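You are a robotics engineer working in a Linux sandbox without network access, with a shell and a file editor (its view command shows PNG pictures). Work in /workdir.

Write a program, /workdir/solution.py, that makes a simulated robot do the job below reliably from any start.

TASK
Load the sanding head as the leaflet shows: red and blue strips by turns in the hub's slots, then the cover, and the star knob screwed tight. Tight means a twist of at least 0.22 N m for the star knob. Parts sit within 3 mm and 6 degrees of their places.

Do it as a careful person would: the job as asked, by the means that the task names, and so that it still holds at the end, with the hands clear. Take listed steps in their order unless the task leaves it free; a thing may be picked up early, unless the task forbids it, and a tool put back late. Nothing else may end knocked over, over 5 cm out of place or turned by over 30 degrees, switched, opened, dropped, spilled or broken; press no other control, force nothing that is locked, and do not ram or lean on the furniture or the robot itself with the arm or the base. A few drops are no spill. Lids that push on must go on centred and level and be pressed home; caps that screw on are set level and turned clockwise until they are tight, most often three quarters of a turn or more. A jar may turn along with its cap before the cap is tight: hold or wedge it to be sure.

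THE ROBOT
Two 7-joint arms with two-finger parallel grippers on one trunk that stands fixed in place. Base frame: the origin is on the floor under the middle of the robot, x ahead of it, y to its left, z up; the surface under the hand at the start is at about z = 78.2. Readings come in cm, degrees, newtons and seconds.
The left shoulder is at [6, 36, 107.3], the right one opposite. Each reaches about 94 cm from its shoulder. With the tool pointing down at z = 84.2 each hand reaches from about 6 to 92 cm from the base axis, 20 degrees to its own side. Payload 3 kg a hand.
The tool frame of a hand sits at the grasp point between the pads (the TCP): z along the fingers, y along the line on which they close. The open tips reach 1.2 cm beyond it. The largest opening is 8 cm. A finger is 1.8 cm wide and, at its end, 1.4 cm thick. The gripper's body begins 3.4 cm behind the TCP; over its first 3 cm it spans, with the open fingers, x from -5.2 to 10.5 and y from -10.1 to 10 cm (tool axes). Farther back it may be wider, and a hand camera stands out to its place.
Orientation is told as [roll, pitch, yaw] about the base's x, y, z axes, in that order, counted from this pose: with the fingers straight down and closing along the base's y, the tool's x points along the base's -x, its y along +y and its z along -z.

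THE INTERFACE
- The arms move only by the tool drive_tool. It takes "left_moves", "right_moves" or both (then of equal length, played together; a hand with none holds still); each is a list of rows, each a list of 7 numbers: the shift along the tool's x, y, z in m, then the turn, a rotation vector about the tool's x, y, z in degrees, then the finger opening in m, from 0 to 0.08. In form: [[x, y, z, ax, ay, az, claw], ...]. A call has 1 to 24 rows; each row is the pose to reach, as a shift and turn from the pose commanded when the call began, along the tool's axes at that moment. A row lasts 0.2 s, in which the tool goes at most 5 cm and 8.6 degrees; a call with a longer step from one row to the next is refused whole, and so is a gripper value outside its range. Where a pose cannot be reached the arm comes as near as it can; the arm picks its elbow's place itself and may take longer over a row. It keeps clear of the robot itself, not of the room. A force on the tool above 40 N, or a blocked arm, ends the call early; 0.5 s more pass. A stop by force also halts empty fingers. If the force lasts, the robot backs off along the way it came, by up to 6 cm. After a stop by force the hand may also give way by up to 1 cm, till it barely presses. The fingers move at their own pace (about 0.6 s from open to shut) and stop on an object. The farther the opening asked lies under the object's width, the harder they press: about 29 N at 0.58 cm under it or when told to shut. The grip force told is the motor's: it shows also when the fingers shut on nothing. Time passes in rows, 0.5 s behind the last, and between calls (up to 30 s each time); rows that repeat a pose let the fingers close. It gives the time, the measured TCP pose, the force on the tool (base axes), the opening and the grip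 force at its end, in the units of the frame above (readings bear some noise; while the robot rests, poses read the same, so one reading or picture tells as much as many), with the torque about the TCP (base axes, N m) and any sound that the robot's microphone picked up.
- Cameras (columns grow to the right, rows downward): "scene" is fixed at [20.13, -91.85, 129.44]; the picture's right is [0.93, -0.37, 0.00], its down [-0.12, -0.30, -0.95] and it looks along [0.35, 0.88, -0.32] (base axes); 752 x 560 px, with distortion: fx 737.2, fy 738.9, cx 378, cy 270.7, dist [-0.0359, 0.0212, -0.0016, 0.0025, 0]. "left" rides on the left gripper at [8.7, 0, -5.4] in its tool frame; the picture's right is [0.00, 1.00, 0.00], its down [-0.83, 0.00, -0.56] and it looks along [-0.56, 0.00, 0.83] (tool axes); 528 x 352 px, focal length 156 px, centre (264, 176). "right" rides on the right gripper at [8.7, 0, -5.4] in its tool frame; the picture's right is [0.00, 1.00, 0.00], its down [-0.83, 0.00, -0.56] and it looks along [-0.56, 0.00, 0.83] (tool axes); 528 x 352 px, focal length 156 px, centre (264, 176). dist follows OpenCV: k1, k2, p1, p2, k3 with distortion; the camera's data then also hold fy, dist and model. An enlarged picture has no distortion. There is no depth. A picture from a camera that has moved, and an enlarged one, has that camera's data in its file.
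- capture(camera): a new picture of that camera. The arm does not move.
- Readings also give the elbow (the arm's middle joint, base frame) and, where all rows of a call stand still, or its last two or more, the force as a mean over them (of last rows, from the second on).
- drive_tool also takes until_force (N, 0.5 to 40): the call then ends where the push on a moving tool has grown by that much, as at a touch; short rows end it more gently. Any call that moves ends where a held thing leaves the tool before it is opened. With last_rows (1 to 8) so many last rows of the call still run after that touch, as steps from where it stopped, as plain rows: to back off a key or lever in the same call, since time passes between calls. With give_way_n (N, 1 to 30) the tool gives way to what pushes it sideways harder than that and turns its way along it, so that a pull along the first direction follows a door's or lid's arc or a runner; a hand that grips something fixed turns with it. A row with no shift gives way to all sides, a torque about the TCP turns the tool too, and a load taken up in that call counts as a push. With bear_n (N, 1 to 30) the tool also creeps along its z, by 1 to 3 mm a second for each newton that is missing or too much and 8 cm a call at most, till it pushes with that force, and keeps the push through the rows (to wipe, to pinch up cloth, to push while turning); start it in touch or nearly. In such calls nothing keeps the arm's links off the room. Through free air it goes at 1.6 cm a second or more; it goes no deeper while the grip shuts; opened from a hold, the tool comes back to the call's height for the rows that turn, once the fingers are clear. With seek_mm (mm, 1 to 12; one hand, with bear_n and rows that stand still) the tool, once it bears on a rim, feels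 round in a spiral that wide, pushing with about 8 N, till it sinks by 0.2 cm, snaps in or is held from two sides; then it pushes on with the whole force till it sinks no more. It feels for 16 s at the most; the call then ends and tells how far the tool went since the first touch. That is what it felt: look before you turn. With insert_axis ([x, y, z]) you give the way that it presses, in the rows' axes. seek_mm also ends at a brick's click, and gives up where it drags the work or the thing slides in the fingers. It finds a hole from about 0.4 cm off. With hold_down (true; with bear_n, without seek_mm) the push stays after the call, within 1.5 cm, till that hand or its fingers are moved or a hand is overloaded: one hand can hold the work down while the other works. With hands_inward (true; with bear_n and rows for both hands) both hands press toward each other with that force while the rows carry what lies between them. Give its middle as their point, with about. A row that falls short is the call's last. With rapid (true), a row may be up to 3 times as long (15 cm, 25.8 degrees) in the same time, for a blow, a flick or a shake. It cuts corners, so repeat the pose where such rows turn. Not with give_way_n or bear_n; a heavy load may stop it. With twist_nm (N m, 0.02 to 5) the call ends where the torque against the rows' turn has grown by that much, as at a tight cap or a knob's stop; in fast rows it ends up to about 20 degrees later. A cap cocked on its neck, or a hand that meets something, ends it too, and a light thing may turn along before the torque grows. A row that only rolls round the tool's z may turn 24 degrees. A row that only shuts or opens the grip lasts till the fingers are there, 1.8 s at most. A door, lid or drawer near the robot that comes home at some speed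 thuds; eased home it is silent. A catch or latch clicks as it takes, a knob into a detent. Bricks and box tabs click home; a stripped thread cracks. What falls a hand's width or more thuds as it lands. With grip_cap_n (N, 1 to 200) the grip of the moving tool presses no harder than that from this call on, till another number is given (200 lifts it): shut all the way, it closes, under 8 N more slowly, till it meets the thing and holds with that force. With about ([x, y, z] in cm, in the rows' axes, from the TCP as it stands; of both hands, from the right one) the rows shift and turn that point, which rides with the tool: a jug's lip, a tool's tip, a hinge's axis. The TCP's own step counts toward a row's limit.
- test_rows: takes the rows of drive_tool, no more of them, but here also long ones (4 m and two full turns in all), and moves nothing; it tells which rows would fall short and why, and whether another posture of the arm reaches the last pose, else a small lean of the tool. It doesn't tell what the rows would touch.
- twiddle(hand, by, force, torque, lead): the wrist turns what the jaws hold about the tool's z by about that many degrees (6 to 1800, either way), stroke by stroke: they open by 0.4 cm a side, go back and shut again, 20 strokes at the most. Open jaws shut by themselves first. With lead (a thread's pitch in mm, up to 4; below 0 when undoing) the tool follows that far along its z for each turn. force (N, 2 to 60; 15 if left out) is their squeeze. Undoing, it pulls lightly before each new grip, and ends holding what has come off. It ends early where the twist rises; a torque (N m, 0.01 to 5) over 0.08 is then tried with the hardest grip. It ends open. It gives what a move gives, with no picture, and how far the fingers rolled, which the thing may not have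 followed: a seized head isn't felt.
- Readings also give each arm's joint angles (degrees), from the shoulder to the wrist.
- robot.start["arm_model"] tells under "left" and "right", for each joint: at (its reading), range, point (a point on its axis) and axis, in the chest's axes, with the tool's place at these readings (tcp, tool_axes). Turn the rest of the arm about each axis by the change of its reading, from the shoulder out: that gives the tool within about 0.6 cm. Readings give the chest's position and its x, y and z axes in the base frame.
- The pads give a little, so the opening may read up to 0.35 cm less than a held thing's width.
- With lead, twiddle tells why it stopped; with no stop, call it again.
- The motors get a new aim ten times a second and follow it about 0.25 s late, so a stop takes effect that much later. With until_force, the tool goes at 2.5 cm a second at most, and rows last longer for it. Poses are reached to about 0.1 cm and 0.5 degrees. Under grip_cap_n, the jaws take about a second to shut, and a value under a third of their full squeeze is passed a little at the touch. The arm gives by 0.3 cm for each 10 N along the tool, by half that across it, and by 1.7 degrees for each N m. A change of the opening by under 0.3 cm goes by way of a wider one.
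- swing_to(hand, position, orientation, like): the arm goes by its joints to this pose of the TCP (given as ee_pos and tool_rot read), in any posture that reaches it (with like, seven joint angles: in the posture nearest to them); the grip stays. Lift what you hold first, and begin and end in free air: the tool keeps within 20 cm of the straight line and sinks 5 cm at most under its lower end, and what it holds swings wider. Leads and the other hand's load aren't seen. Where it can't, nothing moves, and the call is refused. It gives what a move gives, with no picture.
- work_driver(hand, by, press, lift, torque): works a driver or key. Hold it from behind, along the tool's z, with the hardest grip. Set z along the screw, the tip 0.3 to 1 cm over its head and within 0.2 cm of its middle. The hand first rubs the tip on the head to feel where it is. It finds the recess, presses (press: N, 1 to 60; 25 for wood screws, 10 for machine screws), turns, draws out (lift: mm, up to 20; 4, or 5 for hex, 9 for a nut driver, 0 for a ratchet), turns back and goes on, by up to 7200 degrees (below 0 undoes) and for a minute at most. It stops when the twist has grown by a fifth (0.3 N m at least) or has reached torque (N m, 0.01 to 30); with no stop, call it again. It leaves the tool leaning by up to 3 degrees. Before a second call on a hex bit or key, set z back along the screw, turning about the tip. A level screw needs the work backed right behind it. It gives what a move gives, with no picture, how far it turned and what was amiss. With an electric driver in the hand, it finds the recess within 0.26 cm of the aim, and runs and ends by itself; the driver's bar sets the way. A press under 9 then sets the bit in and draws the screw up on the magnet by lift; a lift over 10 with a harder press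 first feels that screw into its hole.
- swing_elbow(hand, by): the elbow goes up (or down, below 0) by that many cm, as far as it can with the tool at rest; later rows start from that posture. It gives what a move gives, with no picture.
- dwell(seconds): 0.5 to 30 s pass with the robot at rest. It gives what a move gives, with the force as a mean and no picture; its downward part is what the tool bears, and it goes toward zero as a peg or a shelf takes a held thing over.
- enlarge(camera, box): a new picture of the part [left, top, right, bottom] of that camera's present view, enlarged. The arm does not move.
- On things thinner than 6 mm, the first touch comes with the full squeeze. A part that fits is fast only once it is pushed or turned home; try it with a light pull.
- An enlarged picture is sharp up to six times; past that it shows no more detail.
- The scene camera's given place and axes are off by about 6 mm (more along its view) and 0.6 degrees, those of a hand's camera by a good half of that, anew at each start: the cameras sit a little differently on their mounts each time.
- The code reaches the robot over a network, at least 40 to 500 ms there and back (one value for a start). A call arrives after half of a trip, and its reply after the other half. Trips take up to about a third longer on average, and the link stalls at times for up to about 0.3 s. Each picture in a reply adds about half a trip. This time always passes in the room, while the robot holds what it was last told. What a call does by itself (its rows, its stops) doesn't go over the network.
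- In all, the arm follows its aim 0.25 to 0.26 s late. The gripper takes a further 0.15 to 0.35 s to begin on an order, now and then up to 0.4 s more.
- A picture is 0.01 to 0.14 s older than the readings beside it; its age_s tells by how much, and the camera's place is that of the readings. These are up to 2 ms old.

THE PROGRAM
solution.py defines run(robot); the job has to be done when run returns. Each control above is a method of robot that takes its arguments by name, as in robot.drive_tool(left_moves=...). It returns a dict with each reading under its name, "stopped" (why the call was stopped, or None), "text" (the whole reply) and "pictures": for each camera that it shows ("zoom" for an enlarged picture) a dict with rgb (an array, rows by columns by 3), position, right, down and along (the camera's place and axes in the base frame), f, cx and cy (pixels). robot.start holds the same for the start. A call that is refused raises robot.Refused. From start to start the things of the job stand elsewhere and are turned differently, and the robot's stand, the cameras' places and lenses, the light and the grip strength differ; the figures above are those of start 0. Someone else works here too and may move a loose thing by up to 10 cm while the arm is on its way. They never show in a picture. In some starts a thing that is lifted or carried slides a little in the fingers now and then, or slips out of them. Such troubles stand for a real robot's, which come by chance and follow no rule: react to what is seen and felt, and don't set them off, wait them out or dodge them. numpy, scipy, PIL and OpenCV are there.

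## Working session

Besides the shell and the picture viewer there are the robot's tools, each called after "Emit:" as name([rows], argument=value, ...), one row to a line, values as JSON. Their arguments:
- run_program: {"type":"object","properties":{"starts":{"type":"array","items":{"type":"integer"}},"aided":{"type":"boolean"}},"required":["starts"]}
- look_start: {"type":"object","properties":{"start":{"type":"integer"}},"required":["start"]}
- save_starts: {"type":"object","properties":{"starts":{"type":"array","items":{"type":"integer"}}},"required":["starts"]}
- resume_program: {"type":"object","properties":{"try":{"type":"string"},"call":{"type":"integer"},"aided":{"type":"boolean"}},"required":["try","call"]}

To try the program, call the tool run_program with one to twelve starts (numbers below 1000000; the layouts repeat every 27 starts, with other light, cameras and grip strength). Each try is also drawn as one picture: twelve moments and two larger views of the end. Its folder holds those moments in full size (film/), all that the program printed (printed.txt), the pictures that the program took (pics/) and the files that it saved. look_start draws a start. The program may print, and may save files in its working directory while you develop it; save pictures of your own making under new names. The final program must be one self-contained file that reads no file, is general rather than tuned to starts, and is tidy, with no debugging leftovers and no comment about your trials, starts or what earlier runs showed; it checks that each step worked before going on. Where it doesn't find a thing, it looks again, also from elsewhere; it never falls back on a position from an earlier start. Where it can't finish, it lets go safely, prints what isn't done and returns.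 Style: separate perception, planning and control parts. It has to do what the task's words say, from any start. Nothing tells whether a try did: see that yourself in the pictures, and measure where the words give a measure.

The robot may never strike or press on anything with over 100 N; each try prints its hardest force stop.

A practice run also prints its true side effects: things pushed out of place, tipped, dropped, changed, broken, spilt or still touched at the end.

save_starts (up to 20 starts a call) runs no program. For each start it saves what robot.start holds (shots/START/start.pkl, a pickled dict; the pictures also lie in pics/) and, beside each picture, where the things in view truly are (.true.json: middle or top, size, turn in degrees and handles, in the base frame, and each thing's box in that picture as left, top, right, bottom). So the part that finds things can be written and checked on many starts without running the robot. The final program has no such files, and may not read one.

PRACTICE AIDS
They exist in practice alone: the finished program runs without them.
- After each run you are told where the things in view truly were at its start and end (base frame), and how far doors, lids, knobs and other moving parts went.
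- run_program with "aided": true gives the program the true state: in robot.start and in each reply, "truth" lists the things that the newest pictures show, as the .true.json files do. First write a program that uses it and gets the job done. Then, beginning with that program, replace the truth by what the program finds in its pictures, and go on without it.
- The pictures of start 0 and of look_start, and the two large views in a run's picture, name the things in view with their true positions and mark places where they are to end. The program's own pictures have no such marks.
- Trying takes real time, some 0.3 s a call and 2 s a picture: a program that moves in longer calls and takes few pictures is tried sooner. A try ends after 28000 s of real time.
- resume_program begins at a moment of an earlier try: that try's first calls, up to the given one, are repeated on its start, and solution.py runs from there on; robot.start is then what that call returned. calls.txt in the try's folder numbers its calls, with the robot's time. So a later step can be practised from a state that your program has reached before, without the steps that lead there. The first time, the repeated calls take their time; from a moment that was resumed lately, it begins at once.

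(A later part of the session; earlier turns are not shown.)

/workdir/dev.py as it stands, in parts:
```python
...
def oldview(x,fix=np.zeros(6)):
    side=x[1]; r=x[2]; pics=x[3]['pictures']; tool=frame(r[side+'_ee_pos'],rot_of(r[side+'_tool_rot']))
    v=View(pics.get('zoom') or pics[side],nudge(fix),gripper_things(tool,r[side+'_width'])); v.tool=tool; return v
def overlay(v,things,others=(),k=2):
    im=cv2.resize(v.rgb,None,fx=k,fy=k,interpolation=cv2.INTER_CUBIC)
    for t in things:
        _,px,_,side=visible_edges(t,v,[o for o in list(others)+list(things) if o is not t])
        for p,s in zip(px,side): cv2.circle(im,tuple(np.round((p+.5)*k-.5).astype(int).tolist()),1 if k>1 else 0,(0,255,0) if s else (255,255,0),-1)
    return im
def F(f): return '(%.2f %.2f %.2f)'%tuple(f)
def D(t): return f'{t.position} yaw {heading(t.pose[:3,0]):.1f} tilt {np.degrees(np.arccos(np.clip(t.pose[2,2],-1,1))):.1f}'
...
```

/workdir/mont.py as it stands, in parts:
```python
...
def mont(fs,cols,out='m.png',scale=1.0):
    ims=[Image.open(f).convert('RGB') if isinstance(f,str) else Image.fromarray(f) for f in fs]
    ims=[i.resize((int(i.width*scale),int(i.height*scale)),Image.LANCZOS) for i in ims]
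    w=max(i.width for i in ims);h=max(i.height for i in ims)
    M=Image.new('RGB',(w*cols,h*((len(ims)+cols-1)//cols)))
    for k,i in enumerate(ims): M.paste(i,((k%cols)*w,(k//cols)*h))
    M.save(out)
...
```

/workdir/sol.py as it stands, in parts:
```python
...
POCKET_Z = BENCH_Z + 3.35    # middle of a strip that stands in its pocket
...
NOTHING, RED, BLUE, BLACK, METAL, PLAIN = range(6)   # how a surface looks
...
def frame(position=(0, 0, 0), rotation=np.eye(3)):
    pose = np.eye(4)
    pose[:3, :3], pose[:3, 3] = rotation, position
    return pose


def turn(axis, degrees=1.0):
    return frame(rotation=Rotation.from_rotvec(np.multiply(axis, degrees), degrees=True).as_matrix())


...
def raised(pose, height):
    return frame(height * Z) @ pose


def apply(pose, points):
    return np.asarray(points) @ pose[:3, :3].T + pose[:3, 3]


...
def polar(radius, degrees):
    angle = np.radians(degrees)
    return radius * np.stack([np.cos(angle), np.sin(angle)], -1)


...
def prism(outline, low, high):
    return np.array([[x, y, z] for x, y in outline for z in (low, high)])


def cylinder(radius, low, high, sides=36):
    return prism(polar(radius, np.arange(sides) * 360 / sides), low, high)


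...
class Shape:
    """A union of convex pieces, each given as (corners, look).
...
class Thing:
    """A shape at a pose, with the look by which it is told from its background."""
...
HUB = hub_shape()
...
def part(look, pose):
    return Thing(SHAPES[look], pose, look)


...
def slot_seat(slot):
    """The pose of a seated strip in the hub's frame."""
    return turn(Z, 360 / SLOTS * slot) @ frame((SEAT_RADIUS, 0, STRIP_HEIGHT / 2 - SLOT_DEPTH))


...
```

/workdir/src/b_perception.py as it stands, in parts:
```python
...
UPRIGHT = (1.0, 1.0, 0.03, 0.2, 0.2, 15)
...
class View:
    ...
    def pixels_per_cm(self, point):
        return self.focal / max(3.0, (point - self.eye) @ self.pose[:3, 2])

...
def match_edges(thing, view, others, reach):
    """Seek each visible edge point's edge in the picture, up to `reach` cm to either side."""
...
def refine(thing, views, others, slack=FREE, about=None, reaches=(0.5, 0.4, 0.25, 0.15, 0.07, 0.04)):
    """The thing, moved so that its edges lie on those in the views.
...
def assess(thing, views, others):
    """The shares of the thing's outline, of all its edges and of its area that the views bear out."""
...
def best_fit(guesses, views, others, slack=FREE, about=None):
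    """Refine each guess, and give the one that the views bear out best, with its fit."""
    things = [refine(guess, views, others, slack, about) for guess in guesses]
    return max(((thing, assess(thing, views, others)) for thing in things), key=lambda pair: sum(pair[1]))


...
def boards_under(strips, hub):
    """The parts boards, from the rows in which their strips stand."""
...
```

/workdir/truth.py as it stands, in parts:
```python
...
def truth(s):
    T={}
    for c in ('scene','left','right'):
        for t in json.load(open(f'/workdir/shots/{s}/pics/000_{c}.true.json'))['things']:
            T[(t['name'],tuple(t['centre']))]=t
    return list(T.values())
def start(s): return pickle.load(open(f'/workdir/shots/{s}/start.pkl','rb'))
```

```bash
cd /workdir; cat dev.py; echo ------; cat lib0.py; echo ------; cat truth.py; echo -----; cat t1.py; echo -----; cat t2.py; echo ----; cat mont.py; nproc; ls runs
```

```text
from sol import *
import pickle,time
from mont import mont
from lib0 import rot_of
from truth import truth,start
np.set_printoptions(precision=2,suppress=True,linewidth=170)
def oldview(x,fix=np.zeros(6)):
    side=x[1]; r=x[2]; pics=x[3]['pictures']; tool=frame(r[side+'_ee_pos'],rot_of(r[side+'_tool_rot']))
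    v=View(pics.get('zoom') or pics[side],nudge(fix),gripper_things(tool,r[side+'_width'])); v.tool=tool; return v
def overlay(v,things,others=(),k=2):
    im=cv2.resize(v.rgb,None,fx=k,fy=k,interpolation=cv2.INTER_CUBIC)
    for t in things:
        _,px,_,side=visible_edges(t,v,[o for o in list(others)+list(things) if o is not t])
        for p,s in zip(px,side): cv2.circle(im,tuple(np.round((p+.5)*k-.5).astype(int).tolist()),1 if k>1 else 0,(0,255,0) if s else (255,255,0),-1)
    return im
def F(f): return '(%.2f %.2f %.2f)'%tuple(f)
def D(t): return f'{t.position} yaw {heading(t.pose[:3,0]):.1f} tilt {np.degrees(np.arccos(np.clip(t.pose[2,2],-1,1))):.1f}'
def reliefim(r): return cv2.applyColorMap(np.clip((r.heights-77)*14,0,255).astype(np.uint8),cv2.COLORMAP_TURBO)[...,::-1].copy()
------
import numpy as np, pickle, math
from scipy.spatial.transform import Rotation as Rot
R0=np.diag([-1.,1.,-1.])
def rot_of(rpy): return Rot.from_euler('xyz',rpy,degrees=True).as_matrix()@R0
class Arm:
    def __init__(s,robot,side):
        s.r=robot; s.side=side; s.last=robot.start
        s.p=np.array(robot.start[side+'_ee_pos'],float); s.R=rot_of(robot.start[side+'_tool_rot']); s.w=robot.start[side+'_width']
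        s.w=min(s.w,8)
    def go(s,p=None,rpy=None,w=None,step=4.0,ang=8.0,hold=0,**kw):
        p=s.p if p is None else np.array(p,float); R=s.R if rpy is None else rot_of(rpy)
        if w is not None: s.w=w
        rv=Rot.from_matrix(s.R.T@R).as_rotvec(degrees=True)
        n=max(1,math.ceil(np.linalg.norm(p-s.p)/step),math.ceil(np.linalg.norm(rv)/ang))
        P=[(s.p+(p-s.p)*k/n, s.R@Rot.from_rotvec(rv*k/n,degrees=True).as_matrix()) for k in range(1,n+1)]
        P+= [P[-1]]*hold
        while P:
            c,P=P[:24],P[24:]
            rows=[[*map(float,s.R.T@(q-s.p)/100),*map(float,Rot.from_matrix(s.R.T@Q).as_rotvec(degrees=True)),s.w/100] for q,Q in c]
            s.last=s.r.drive_tool(**{s.side+'_moves':rows},**kw)
            s.p,s.R=c[-1]
            if s.last['stopped']:
                s.p=np.array(s.last[s.side+'_ee_pos']); s.R=rot_of(s.last[s.side+'_tool_rot']); break
        return s.last
CAM_P=np.array([8.7,0,-5.4]); CAM_R=np.array([[0,1,0],[-0.827,0,-0.5622],[-0.5622,0,0.827]]).T
def zoom(robot,cam,target,rad,arm=None):
    p0=robot.start['pictures'][cam]
    if cam=='scene': C=p0['position']; M=np.c_[p0['right'],p0['down'],p0['along']]
    else: C=arm.p+arm.R@CAM_P; M=arm.R@CAM_R
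    d=M.T@(np.array(target)-C); u=p0['cx']+p0['f']*d[0]/d[2]; v=p0['cy']+p0['f']*d[1]/d[2]
    r=p0['f']*rad*np.linalg.norm(d)/d[2]**2
    H,W=p0['rgb'].shape[:2]
    o=robot.enlarge(camera=cam,box=[int(max(0,u-r)),int(max(0,v-r)),int(min(W,u+r)),int(min(H,v+r))])
    return o
------
import json,pickle,numpy as np
def truth(s):
    T={}
    for c in ('scene','left','right'):
        for t in json.load(open(f'/workdir/shots/{s}/pics/000_{c}.true.json'))['things']:
            T[(t['name'],tuple(t['centre']))]=t
    return list(T.values())
def start(s): return pickle.load(open(f'/workdir/shots/{s}/start.pkl','rb'))
-----
from dev import *
for s in range(0,27,3):
    d=start(s); V=[View(d['pictures'][c]) for c in('left','right')]; t=time.time()
    print(s,[D(g) for g in hub_guesses(V,(40,-40),(95,40),5,1)],round(time.time()-t,1))
ims=[]
for s in (3,17,14):
    o=pickle.load(open(f'runs/006_start{s}/out.pkl','rb')); err={}
    for side in ('right','left'):
        S=[];t=time.time()
        for x in o:
            if x[0]=='hub' and x[1]==side:
                v=oldview(x); g=hub_guesses([v],(62,-15),(85,15),10,1); h,f=best_fit(g,[v],[],(1,1,1,1,1,10)); S.append((v,h)); print('  ',D(h),F(f))
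        err[side],hub,res=calibrate(S); print(s,side,err[side][:3,3],rotation_vector(err[side]),D(hub),round(res,2),round(time.time()-t,1))
    V=[oldview(x,np.r_[err[x[1]][:3,3],rotation_vector(err[x[1]])]) for x in o if x[0]=='wide']
    t=time.time(); st=standing_strips(V,hub,Relief()); print('strips',len(st),time.time()-t)
    B=boards_under(st,hub); print([D(b) for b in B])
    T=[t for t in truth(s) if 'strip' in t['name']]
    for a in st:
        near=sorted(V,key=lambda v:norm(v.eye-a.position))[:4]
        b,f=best_fit([a],near,[hub]+B+[q for q in st if q is not a],UPRIGHT)
        tt=min(T,key=lambda t:norm(t['centre']-a.position)); print('  ',tt['name'][:4],a.look,a.position-tt['centre'],round(heading(a.pose[:3,0])-tt['yaw']),b.position-tt['centre'],round(heading(b.pose[:3,0])-tt['yaw'],1),F(f))
    t=time.time(); r=relief_from(V); r2=r.without([hub]+B+st); print('relief',time.time()-t); ims+=[reliefim(r2)]
    for look in (BLACK,METAL):
        t=time.time(); print(look,np.array(likely_places(look,V,[hub]+B+st,r2,hub.position[:2]-(28,45),hub.position[:2]+(20,45),[79.5,80.5,81.5])[:4]).tolist(),time.time()-t)
mont(ims,2)
-----
from dev import *
o=pickle.load(open('runs/004_start2/out.pkl','rb')); fx=pickle.load(open('fix2b.pkl','rb'))
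hub=Thing(HUB,frame((67.5,0,86.8))@turn(Z,-90),METAL)
st=[part(RED if 'red' in t['name'] else BLUE,frame(t['centre'][:2]+[POCKET_Z])@turn(Z,t['yaw'])) for t in truth(2) if 'strip' in t['name']]
B=boards_under(st,hub); ims=[]
for side,tag,look,c in (('right','strip',BLUE,[58.6,-15.3,82]),('left','strip',RED,[62,15.3,82]),('right','part',BLACK,[62.7,-24,80.4]),('left','part',METAL,[63.1,24.1,79.9])):
    V=[oldview(x,fx[side]) for x in o if x[0]==tag and x[1]==side]
    oth=[hub]+B+[q for q in st if norm(q.position-c)>2]
    t=time.time(); a,f=recognise(look,V[1:4],oth,np.array(c)+[.7,-.8,.5]); print(NAMES[look],D(a),F(f),round(time.time()-t,1))
    for v in V: b=refine(a,[v],oth); print('    single',D(b),F(assess(b,[v],oth)))
    ims.append(overlay(V[4 if look==BLUE else 2],[a],oth)[:,200:900])
del ims[1]
o=pickle.load(open('runs/005_start2/out.pkl','rb'))
for i,look,g in ((1,RED,frame((62,15.3,81.55))@turn(Z,-84)),(2,RED,raised(hub.pose@slot_seat(-2),5.45)),(7,BLUE,frame((66.5,15.8,81.55))@turn(Z,-84)),(15,BLACK,frame((67.5,0,91.2))@turn(Z,49))):
    v=oldview(o[i],fx[o[i][1]]); a,f=best_fit([part(look,g)],[v],[hub]+B,(.5,.1,.5,.5,10,.5),v.tool)
    print(i,D(a),F(f),'in hand',(inv(v.tool)@a.pose)[:3,3])
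    if i in(2,15): h,f=best_fit([hub],[v],[a],UPRIGHT); print('   hub',D(h),F(f))
    if i>1: ims.append(overlay(v,[a,h],B)[:,200:900])
mont(ims,3,scale=.75)
----
import sys
from PIL import Image
def mont(fs,cols,out='m.png',scale=1.0):
    ims=[Image.open(f).convert('RGB') if isinstance(f,str) else Image.fromarray(f) for f in fs]
    ims=[i.resize((int(i.width*scale),int(i.height*scale)),Image.LANCZOS) for i in ims]
    w=max(i.width for i in ims);h=max(i.height for i in ims)
    M=Image.new('RGB',(w*cols,h*((len(ims)+cols-1)//cols)))
    for k,i in enumerate(ims): M.paste(i,((k%cols)*w,(k//cols)*h))
    M.save(out)
if __name__=='__main__':
    mont(sys.argv[4:],int(sys.argv[2]),sys.argv[1],float(sys.argv[3]))
2
003_start2
004_start2
005_start2
006_start14
006_start17
006_start3
007_start2
```

```bash
cd /workdir; ls runs/*; ls shots/1/pics; python3 mont.py m.png 2 1.0 shots/1/pics/000_scene.png shots/17/pics/000_scene.png shots/3/pics/000_scene.png shots/7/pics/000_scene.png; cat shots/1/pics/000_scene.true.json | head -c 3500
```

```text
runs/003_start2:
calls.txt
film
film.png
out.pkl
pics
printed.txt
solution.py

runs/004_start2:
calls.txt
film
film.png
out.pkl
pics
printed.txt
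solution.py

runs/005_start2:
calls.txt
film
film.png
out.pkl
pics
printed.txt
solution.py

runs/006_start14:
calls.txt
film
film.png
out.pkl
pics
printed.txt
solution.py

runs/006_start17:
calls.txt
film
film.png
out.pkl
pics
printed.txt
solution.py

runs/006_start3:
calls.txt
film
film.png
out.pkl
pics
printed.txt
solution.py

runs/007_start2:
calls.txt
film
film.png
printed.txt
solution.py
000_left.json
000_left.png
000_left.true.json
000_right.json
000_right.png
000_right.true.json
000_scene.json
000_scene.png
000_scene.true.json
{"time_s": 0.0, "things": [{"name": "red sanding strip", "centre": [69.2, 6.6, 81.6], "size": [5.2, 0.9, 4.9], "yaw": -91.0, "tilt": 0, "foot_top_z": [79.1, 84.0], "box": [377, 268, 386, 305]}, {"name": "blue sanding strip", "centre": [73.8, 6.5, 81.6], "size": [5.2, 0.9, 4.9], "yaw": -91.0, "tilt": 0, "foot_top_z": [79.1, 84.0], "box": [407, 267, 418, 304]}, {"name": "red sanding strip", "centre": [83.0, 6.3, 81.6], "size": [5.2, 0.9, 4.9], "yaw": -91.0, "tilt": 0, "foot_top_z": [79.1, 84.0], "box": [467, 265, 481, 298]}, {"name": "blue sanding strip", "centre": [78.4, 6.4, 81.6], "size": [5.2, 0.9, 4.9], "yaw": -91.0, "tilt": 0, "foot_top_z": [79.1, 84.0], "box": [438, 266, 450, 298]}, {"name": "red sanding strip", "centre": [71.4, -26.2, 81.6], "size": [5.2, 0.9, 4.9], "yaw": -85.0, "tilt": 0, "foot_top_z": [79.1, 84.0], "box": [429, 389, 452, 447]}, {"name": "blue sanding strip", "centre": [87.6, 6.3, 81.6], "size": [5.2, 0.9, 4.9], "yaw": -91.0, "tilt": 0, "foot_top_z": [79.1, 84.0], "box": [496, 264, 512, 300]}, {"name": "red sanding strip", "centre": [76.0, -25.8, 81.6], "size": [5.2, 0.9, 4.9], "yaw": -85.0, "tilt": 0, "foot_top_z": [79.1, 84.0], "box": [470, 384, 495, 442]}, {"name": "blue sanding strip", "centre": [66.8, -26.6, 81.6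], "size": [5.2, 0.9, 4.9], "yaw": -85.0, "tilt": 0, "foot_top_z": [79.1, 84.0], "box": [388, 393, 407, 453]}, {"name": "red sanding strip", "centre": [80.6, -25.4, 81.6], "size": [5.2, 0.9, 4.9], "yaw": -85.0, "tilt": 0, "foot_top_z": [79.1, 84.0], "box": [510, 380, 539, 436]}, {"name": "blue sanding strip", "centre": [85.2, -25.0, 81.6], "size": [5.2, 0.9, 4.9], "yaw": -85.0, "tilt": 0, "foot_top_z": [79.1, 84.0], "box": [549, 375, 581, 431]}, {"name": "hub cover", "centre": [72.8, 15.8, 79.9], "size": [7.4, 7.0, 1.6], "yaw": 29.0, "tilt": 0, "foot_top_z": [79.1, 80.7], "box": [375, 266, 421, 289]}, {"name": "star knob", "centre": [72.3, -34.0, 80.4], "size": [4.1, 3.6, 2.6], "yaw": -51.0, "tilt": 0, "foot_top_z": [79.1, 81.7], "box": [444, 456, 487, 499]}, {"name": "rough wooden holder", "centre": [73.5, 32.0, 81.4], "size": [7.0, 7.0, 11.8], "yaw": -160.0, "tilt": 87, "foot_top_z": [77.6, 85.2], "box": [359, 201, 420, 261]}, {"name": "parts board", "centre": [78.5, 10.9, 79.3], "size": [21.0, 24.0, 2.3], "yaw": -91.0, "tilt": 0, "foot_top_z": [78.2, 80.5], "box": [357, 262, 533, 330]}]}
```

View /workdir/m.png

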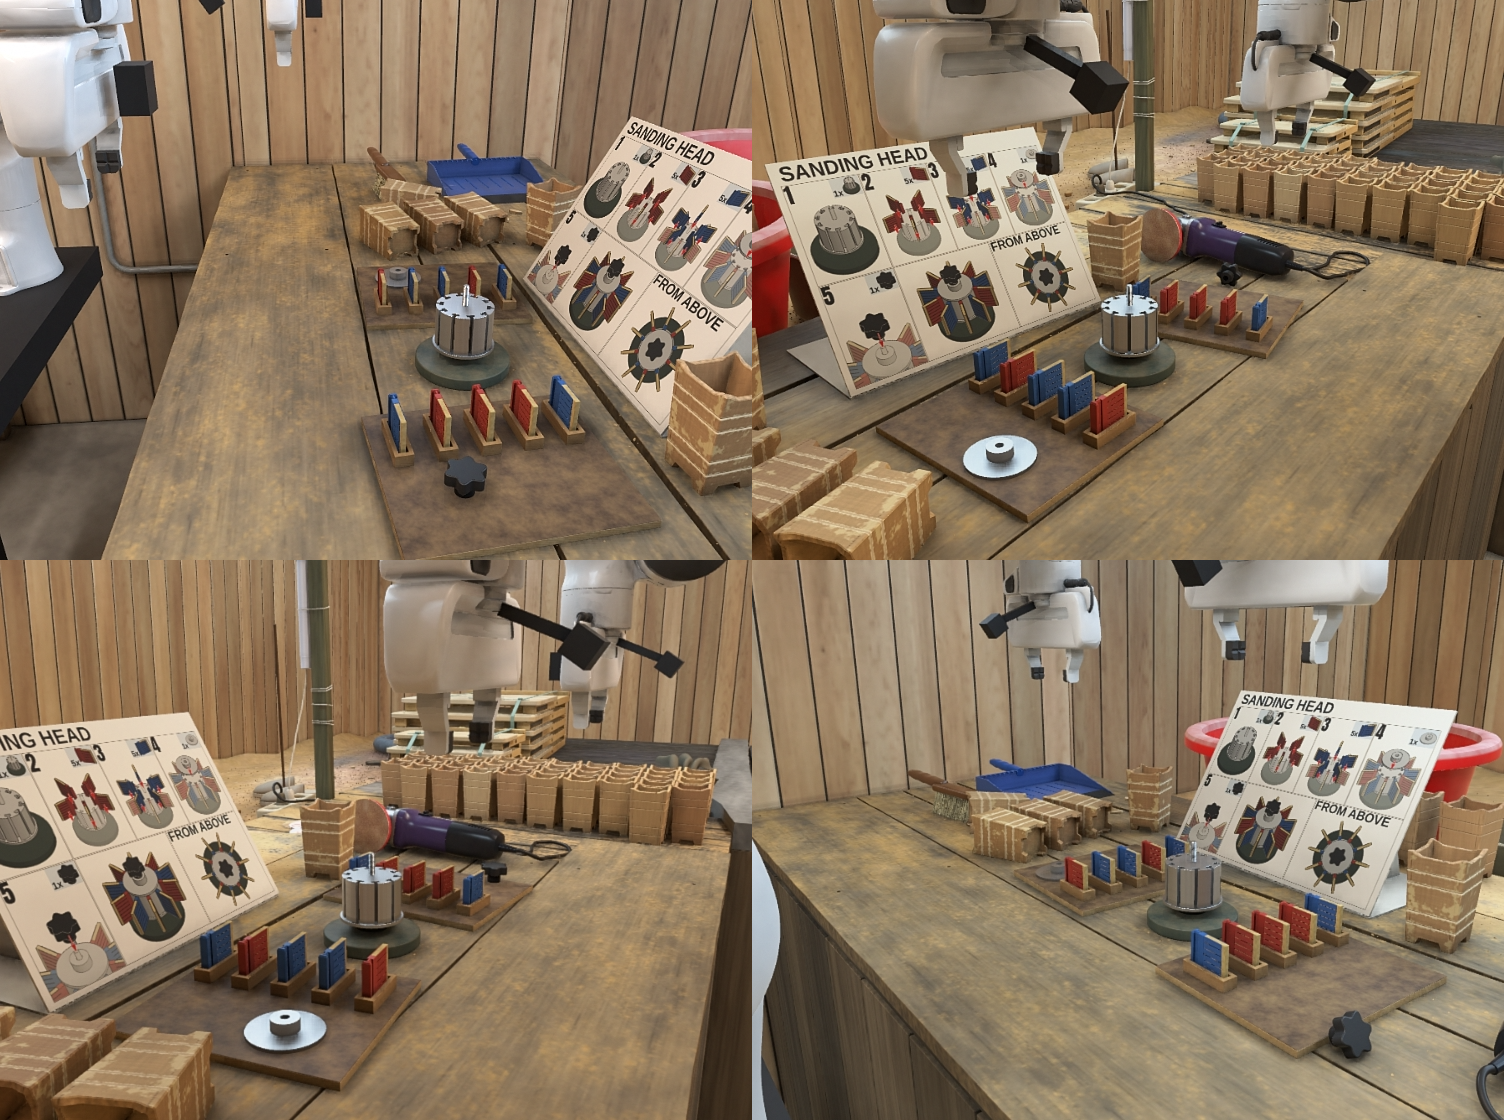

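```bash
cd /workdir; cat > lay.py <<'E'
from dev import *
for s in range(27):
    T=truth(s); g=lambda n:[t for t in T if n in t['name']]
    h=[t for t in T if t['name'].endswith('hub') or 'hub' in t['name'] and 'cover' not in t['name']]
    st=g('strip'); 
    hc=h[0]['centre'] if h else None
    L=sorted([t for t in st if hc and t['centre'][1]>hc[1]],key=lambda t:t['centre'][0]); R=sorted([t for t in st if hc and t['centre'][1]<hc[1]],key=lambda t:t['centre'][0])
    f=lambda t:f"({t['centre'][0]:.0f},{t['centre'][1]:.0f})"
    print(s,hc and hc[:2],'L',L and f(L[0])+f(L[-1])+str(int(L[0]['yaw'])),'R',R and f(R[0])+f(R[-1])+str(int(R[0]['yaw'])),'cov',[f(t) for t in g('cover')],'knob',[f(t) for t in g('knob')],'leaf',[f(t)+str(int(t['yaw'])) for t in g('leaflet')])
print(sorted({t['name'] for s in range(27) for t in truth(s)}))
d=start(1); import json; print(json.dumps(d['arm_model']['right'])[:1800]); print([k for k in d])
for s in range(0,27,3):
    d=start(s); print(s,d['chest position'],d['left_ee_pos'],d['right_ee_pos'],d['left_tool_rot'],d['right_tool_rot'])
for t in truth(1): print(t['name'],t['centre'],t['size'],t['yaw'],t['tilt'],t['foot_top_z']) if 'strip' not in t['name'] else 0
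E
python3 lay.py
```

```text
0 None L [] R [] cov ['(64,36)'] knob ['(58,-17)'] leaf []
1 None L [] R [] cov ['(73,16)'] knob ['(72,-34)'] leaf []
2 [67.5, 0.0] L (62,15)(80,17)-84 R (59,-15)(77,-19)-101 cov ['(63,24)'] knob ['(63,-24)'] leaf []
3 [77.5, 0.0] L (69,15)(87,17)-84 R (70,-15)(88,-17)-95 cov ['(73,25)'] knob ['(72,-29)'] leaf []
4 [72.5, 10.0] L (62,26)(80,24)-95 R (62,-5)(81,-5)-89 cov ['(70,35)'] knob ['(67,-18)'] leaf []
5 None L [] R [] cov ['(80,32)'] knob ['(71,-24)'] leaf []
6 None L [] R [] cov ['(67,25)'] knob ['(55,-36)'] leaf []
7 None L [] R [] cov ['(63,21)'] knob ['(59,-36)'] leaf []
8 [67.5, 0.0] L (58,17)(76,15)-95 R (58,-18)(76,-17)-85 cov ['(61,29)'] knob ['(65,-30)'] leaf []
9 [67.5, 5.0] L (59,20)(78,19)-92 R (57,-15)(74,-9)-73 cov ['(62,30)'] knob ['(65,-20)'] leaf []
10 None L [] R [] cov ['(63,23)'] knob ['(72,-35)'] leaf []
11 None L [] R [] cov ['(65,24)'] knob ['(69,-31)'] leaf []
12 [67.5, 10.0] L (61,25)(79,25)-90 R (57,-6)(76,-7)-92 cov ['(72,38)'] knob ['(59,-18)'] leaf []
13 [67.5, 0.0] L (58,14)(77,14)-92 R (57,-16)(75,-14)-85 cov ['(61,25)'] knob ['(64,-32)'] leaf []
14 [72.5, 10.0] L (67,26)(85,26)-91 R (65,-6)(84,-6)-90 cov ['(79,36)'] knob ['(82,-25)'] leaf []
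15 [67.5, -5.0] L (62,10)(80,12)-82 R (59,-20)(77,-23)-97 cov ['(68,23)'] knob ['(63,-29)'] leaf []
16 [77.5, -10.0] L (70,7)(89,6)-92 R (67,-25)(85,-26)-93 cov ['(83,16)'] knob ['(69,-40)'] leaf []
17 [72.5, -5.0] L (64,10)(82,10)-92 R (63,-23)(81,-19)-80 cov ['(70,21)'] knob ['(77,-39)'] leaf []
18 None L [] R [] cov ['(74,37)'] knob ['(60,-15)'] leaf []
19 None L [] R [] cov ['(75,29)'] knob ['(74,-27)'] leaf []
20 [72.5, -5.0] L (67,10)(85,11)-88 R (65,-22)(84,-23)-92 cov ['(78,22)'] knob ['(70,-35)'] leaf []
21 [77.5, 0.0] L (70,14)(88,14)-89 R (67,-20)(86,-20)-87 cov ['(76,26)'] knob ['(79,-27)'] leaf []
22 [67.5, -5.0] L (59,10)(77,12)-85 R (59,-20)(77,-19)-87 cov ['(64,21)'] knob ['(64,-40)'] leaf []
23 [72.5, -10.0] L (64,6)(83,8)-85 R (65,-26)(84,-26)-90 cov ['(73,18)'] knob ['(69,-44)'] leaf []
24 None L [] R [] cov ['(76,30)'] knob ['(65,-29)'] leaf []
25 [67.5, 0.0] L (58,15)(76,15)-91 R (58,-15)(77,-14)-88 cov ['(69,26)'] knob ['(65,-29)'] leaf []
26 [67.5, 0.0] L (59,17)(77,16)-94 R (60,-16)(79,-16)-90 cov ['(64,27)'] knob ['(53,-31)'] leaf []
['angle grinder', 'blue sanding strip', 'grinder switch', 'hub cover', 'parts board', 'red sanding strip', 'rough wooden holder', 'slotted hub', 'speed dial', 'star knob']
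{"at": [4.05, -34.33, 4.62, 147.04, 2.84, 67.23, 6.76], "range": [[-164.0, 164.0], [-99.0, 99.0], [-164.0, 164.0], [6.0, 174.0], [-164.0, 164.0], [-33.0, 179.0], [-209.0, 119.0]], "point": [[6.0, -36.0, 0.0], [6.0, -36.0, 0.0], [-11.78, -37.26, 26.1], [-5.05, -36.12, 30.73], [33.23, -31.16, 23.46], [33.23, -31.16, 23.46], [41.97, -30.12, 12.76]], "axis": [[0.0, 0.0, 1.0], [-0.0705, 0.9975, 0.0], [-0.5626, -0.0398, 0.8258], [-0.1367, 0.9896, -0.0454], [0.9156, 0.1087, -0.3871], [-0.1178, 0.993, 0.0002], [-0.0002, 0.0002, -1.0]], "slides": [false, false, false, false, false, false, false], "tcp": [41.96, -30.12, 2.76], "tool_axes": [[-1.0, -0.0001, 0.0002], [-0.0001, 1.0, 0.0002], [-0.0002, 0.0002, -1.0]]}
['stopped', 'text', 'time_s', 'left_ee_pos', 'left_tool_rot', 'left_force', 'left_moment', 'left_width', 'left_finger_force', 'left_joint angles', 'left_elbow', 'right_ee_pos', 'right_tool_rot', 'right_force', 'right_moment', 'right_width', 'right_finger_force', 'right_joint angles', 'right_elbow', 'chest position', 'chest axes', 'pictures', 'arm_model']
0 [-0.0, -0.01, 107.31] [46.45, 25.34, 113.57] [61.05, -14.21, 105.34] [0.0, 0.0, 0.0] [0.0, 0.0, 0.0]
3 [0.01, -0.02, 107.29] [58.84, 19.95, 106.28] [57.39, -22.76, 105.04] [0.0, 0.0, 0.0] [0.0, 0.0, 0.0]
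6 [0.01, -0.0, 107.28] [60.77, 21.38, 112.98] [62.7, -23.52, 109.86] [0.0, 0.0, 0.0] [0.0, 0.0, 0.0]
9 [0.0, -0.0, 107.3] [59.53, 29.68, 109.37] [52.97, -14.04, 108.36] [0.0, 0.0, 0.0] [0.0, 0.0, 0.0]
12 [0.01, 0.0, 107.32] [44.08, 27.28, 108.56] [51.76, -16.39, 107.33] [0.0, 0.0, 0.0] [0.0, 0.0, 0.0]
15 [0.0, 0.01, 107.28] [52.62, 14.25, 110.85] [48.32, -24.96, 106.81] [0.0, 0.0, 0.0] [0.0, 0.0, 0.0]
18 [0.01, 0.0, 107.3] [52.46, 34.51, 107.5] [49.68, -13.8, 108.13] [0.0, 0.0, 0.0] [0.0, 0.0, 0.0]
21 [0.02, 0.0, 107.3] [57.78, 23.84, 112.41] [59.0, -20.71, 105.1] [0.0, 0.0, 0.0] [0.0, 0.0, 0.0]
24 [0.0, -0.01, 107.31] [62.38, 31.65, 111.83] [56.56, -28.35, 112.99] [0.0, 0.0, 0.0] [0.0, 0.0, 0.0]
hub cover [72.8, 15.8, 79.9] [7.4, 7.0, 1.6] 29.0 0 [79.1, 80.7]
star knob [72.3, -34.0, 80.4] [4.1, 3.6, 2.6] -51.0 0 [79.1, 81.7]
rough wooden holder [73.5, 32.0, 81.4] [7.0, 7.0, 11.8] -160.0 87 [77.6, 85.2]
parts board [78.5, 10.9, 79.3] [21.0, 24.0, 2.3] -91.0 0 [78.2, 80.5]
```

```bash
cd /workdir; cat > t3.py <<'E'
from dev import *
o=pickle.load(open('runs/004_start2/out.pkl','rb')); fx=pickle.load(open('fix2b.pkl','rb'))
print([(x[0],x[1]) for x in o])
V=[oldview(x,fx['right']) for x in o if x[0]=='part' and x[1]=='right']
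a,f=best_fit([part(BLACK,frame((62.7,-24,80.4))@turn(Z,y)) for y in (0,20,40)],V,[],UPRIGHT); print(D(a),F(f))
o5=pickle.load(open('runs/005_start2/out.pkl','rb')); print([(i,x[0],x[1]) for i,x in enumerate(o5)])
ims=[cv2.resize(v.rgb,None,fx=2,fy=2,interpolation=cv2.INTER_CUBIC)[100:600,280:780] for v in V[:3]]+[overlay(v,[a])[100:600,280:780] for v in V[:3]]
ims=[(255*(i/255.)**0.6).astype(np.uint8) for i in ims]
mont(ims,3)
E
python3 t3.py
```

```text
[('hub', 'scene'), ('hub', 'right'), ('hub', 'right'), ('hub', 'right'), ('hub', 'right'), ('hub', 'right'), ('hub', 'right'), ('hub', 'right'), ('strip', 'right'), ('strip', 'right'), ('strip', 'right'), ('strip', 'right'), ('strip', 'right'), ('part', 'right'), ('part', 'right'), ('part', 'right'), ('part', 'right'), ('hub', 'left'), ('hub', 'left'), ('hub', 'left'), ('hub', 'left'), ('hub', 'left'), ('hub', 'left'), ('hub', 'left'), ('strip', 'left'), ('strip', 'left'), ('strip', 'left'), ('strip', 'left'), ('strip', 'left'), ('part', 'left'), ('part', 'left'), ('part', 'left'), ('part', 'left'), ('grip', 'left'), ('grip', 'left'), ('grip', 'left'), ('own', 'right'), ('leaf', 'left')]
[ 62.72 -23.98  80.47] yaw -11.2 tilt 0.4 (0.56 0.63 0.97)
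[(0, 'pre', 'left'), (1, 'shut', 'left'), (2, 'over', 'left'), (3, 'over', 'scene'), (4, 'done', 'left'), (5, 'done', 'scene'), (6, 'pre', 'left'), (7, 'shut', 'left'), (8, 'over', 'left'), (9, 'over', 'scene'), (10, 'done', 'left'), (11, 'done', 'scene'), (12, 'cover', 'left'), (13, 'cover', 'scene'), (14, 'kpre', 'right'), (15, 'knob', 'right'), (16, 'knob', 'scene'), (17, 'knob', 'right'), (18, 'knob', 'scene'), (19, 'end', 'right'), (20, 'end', 'scene')]
```

View /workdir/m.png

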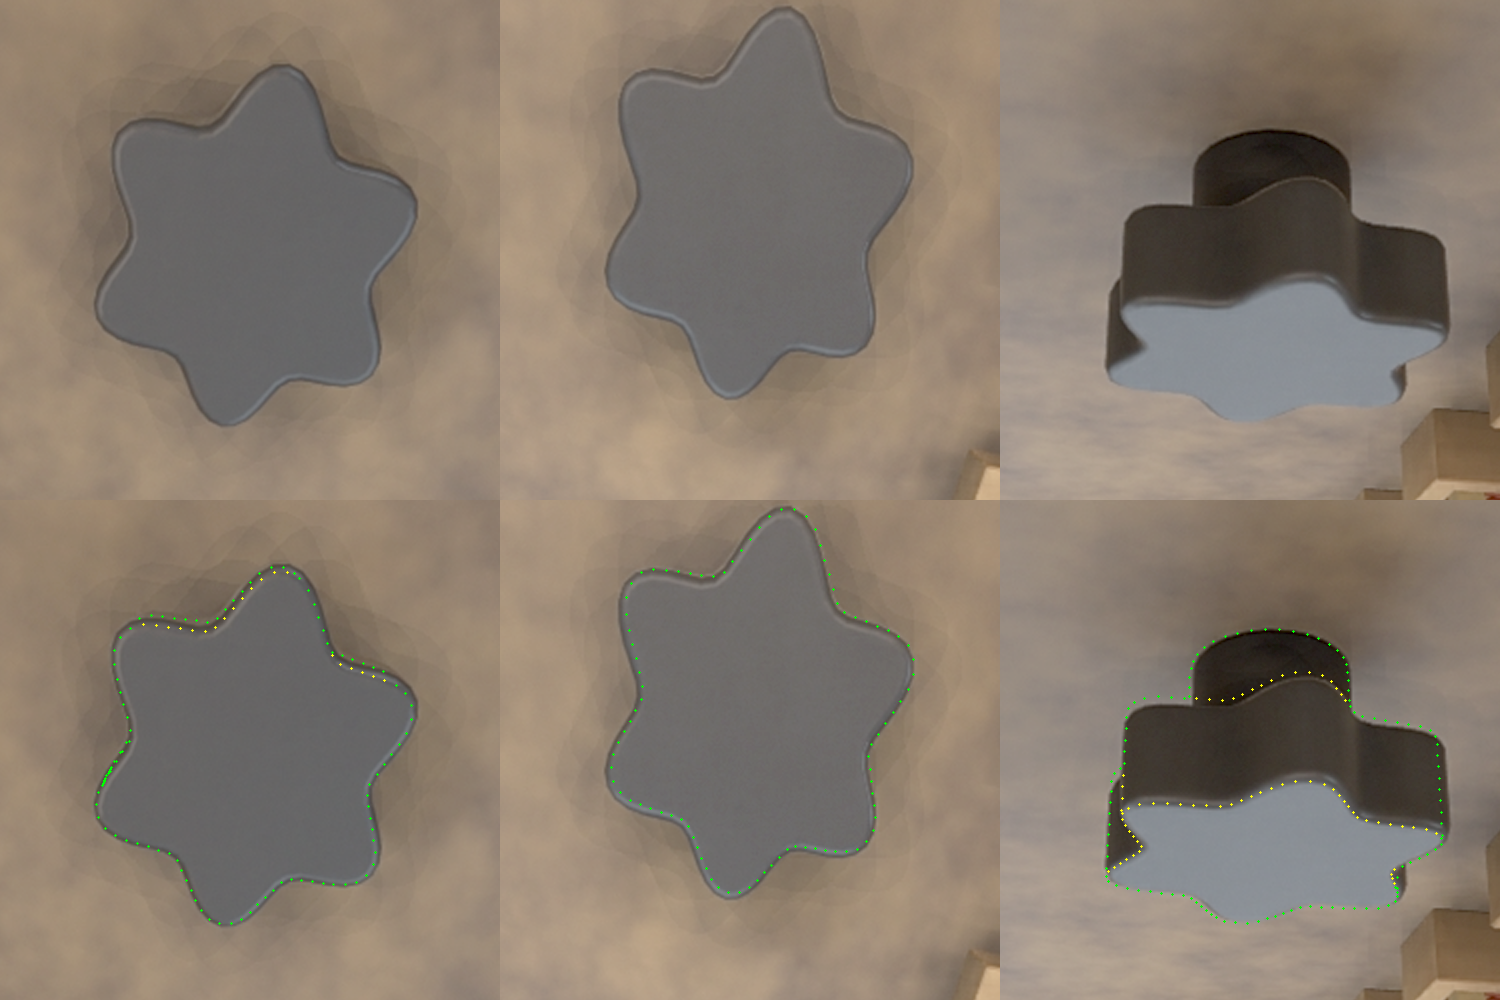

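```bash
cd /workdir; cat > tune.py <<'E'
from dev import *
o=pickle.load(open('runs/004_start2/out.pkl','rb')); fx=pickle.load(open('fix2b.pkl','rb'))
V=[oldview(x,fx['right']) for x in o if x[0]=='part' and x[1]=='right']
def knob(r,c,val,lo,hi,stem,ang):
    lobe = np.concatenate([polar(r, np.linspace(-ang*100, ang*100, 6)) + (c-r, 0), polar(val, np.array([-30, 30]))])
    bar = prism(np.concatenate([lobe, -lobe]), lo, hi)
    pieces = [apply(turn(Z, angle), bar) for angle in (0, 60, 120)] + [cylinder(stem, -1.3, lo+0.05, 18)]
    return Shape([(piece, BLACK) for piece in pieces])
pose=frame((62.72,-23.98,80.4))@turn(Z,-11.2)
def cost(p):
    t=refine(Thing(knob(*p),pose,BLACK),V,[],(1,1,.001,.01,.01,10),reaches=(0.1,0.05))
    c=[]
    for v in V:
        m=match_edges(t,v,[],0.2); c+=list(np.where(m.found,np.minimum(np.abs(m.offsets)/v.pixels_per_cm(t.position),.1),.1)[m.outline])
    return np.mean(c),t
p=np.array([.38,2.06,1.49,.05,1.28,1.0,.6]); b,t=cost(p)
for st in (.04,.02,.02,.01):
    for i in range(len(p)):
        for d in (st,-st):
            while True:
                q=p.copy(); q[i]+=d; c,u=cost(q)
                if c<b: p,b,t=q,c,u
                else: break
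    print(p,b,D(t),F(assess(t,V,[])))
for v in V: u=refine(t,[v],[]); print(D(u),F(assess(u,[v],[])))
hub=Thing(HUB,frame((67.5,0,86.8))@turn(Z,-90),METAL)
st=[part(RED if 'red' in t['name'] else BLUE,frame(t['centre'][:2]+[POCKET_Z])@turn(Z,t['yaw'])) for t in truth(2) if 'strip' in t['name']]
B=boards_under(st,hub); ims=[]
for side,tag,look,c in (('left','strip',RED,[62,15.3,82]),):
    V=[oldview(x,fx[side]) for x in o if x[0]==tag and x[1]==side]
    oth=[hub]+B+[q for q in st if norm(q.position-c)>2]
    a,f=best_fit([q for q in st if norm(q.position-c)<2],V,oth,(1,1,.001,.01,.01,10)); print(D(a),F(f))
    ims+=[overlay(v,[a],oth,3)[:,300:1300] for v in V]
o=pickle.load(open('runs/005_start2/out.pkl','rb'))
v=oldview(o[2],fx['left']); a,f=best_fit([part(RED,raised(hub.pose@slot_seat(-2),5.45))],[v],[hub]+B,(.5,.1,.5,.01,.01,.5),v.tool); print(D(a),F(f)); ims.append(overlay(v,[a],[hub],3)[:,300:1300])
mont(ims,3,scale=.62)
E
python3 tune.py
```

```text
[0.54 2.1  1.53 0.17 1.28 0.96 0.56] 0.03393107670779366 [ 62.73 -23.96  80.4 ] yaw -10.7 tilt 0.0 (0.72 0.70 0.96)
[0.52 2.1  1.53 0.17 1.3  0.96 0.54] 0.032612262185734764 [ 62.72 -23.96  80.4 ] yaw -10.8 tilt 0.0 (0.76 0.76 0.95)
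[0.5  2.1  1.53 0.17 1.3  0.96 0.54] 0.03181095332786839 [ 62.72 -23.96  80.4 ] yaw -10.8 tilt 0.0 (0.77 0.77 0.96)
[0.5  2.1  1.53 0.17 1.3  0.97 0.56] 0.03161351679113125 [ 62.72 -23.95  80.4 ] yaw -10.8 tilt 0.0 (0.76 0.76 0.96)
[ 62.78 -23.95  80.39] yaw -10.7 tilt 2.1 (0.93 0.93 0.96)
[ 62.78 -24.03  80.37] yaw -10.8 tilt 1.1 (0.96 0.96 0.97)
[ 62.7  -23.94  80.41] yaw -10.9 tilt 0.4 (0.96 0.90 0.97)
[ 62.7  -23.94  80.37] yaw -10.8 tilt 0.7 (0.88 0.84 0.95)
[61.96 15.3  81.55] yaw -83.4 tilt 0.0 (0.66 0.72 0.94)
[62.33 -1.79 89.67] yaw -161.8 tilt 0.0 (0.98 0.90 0.96)
```

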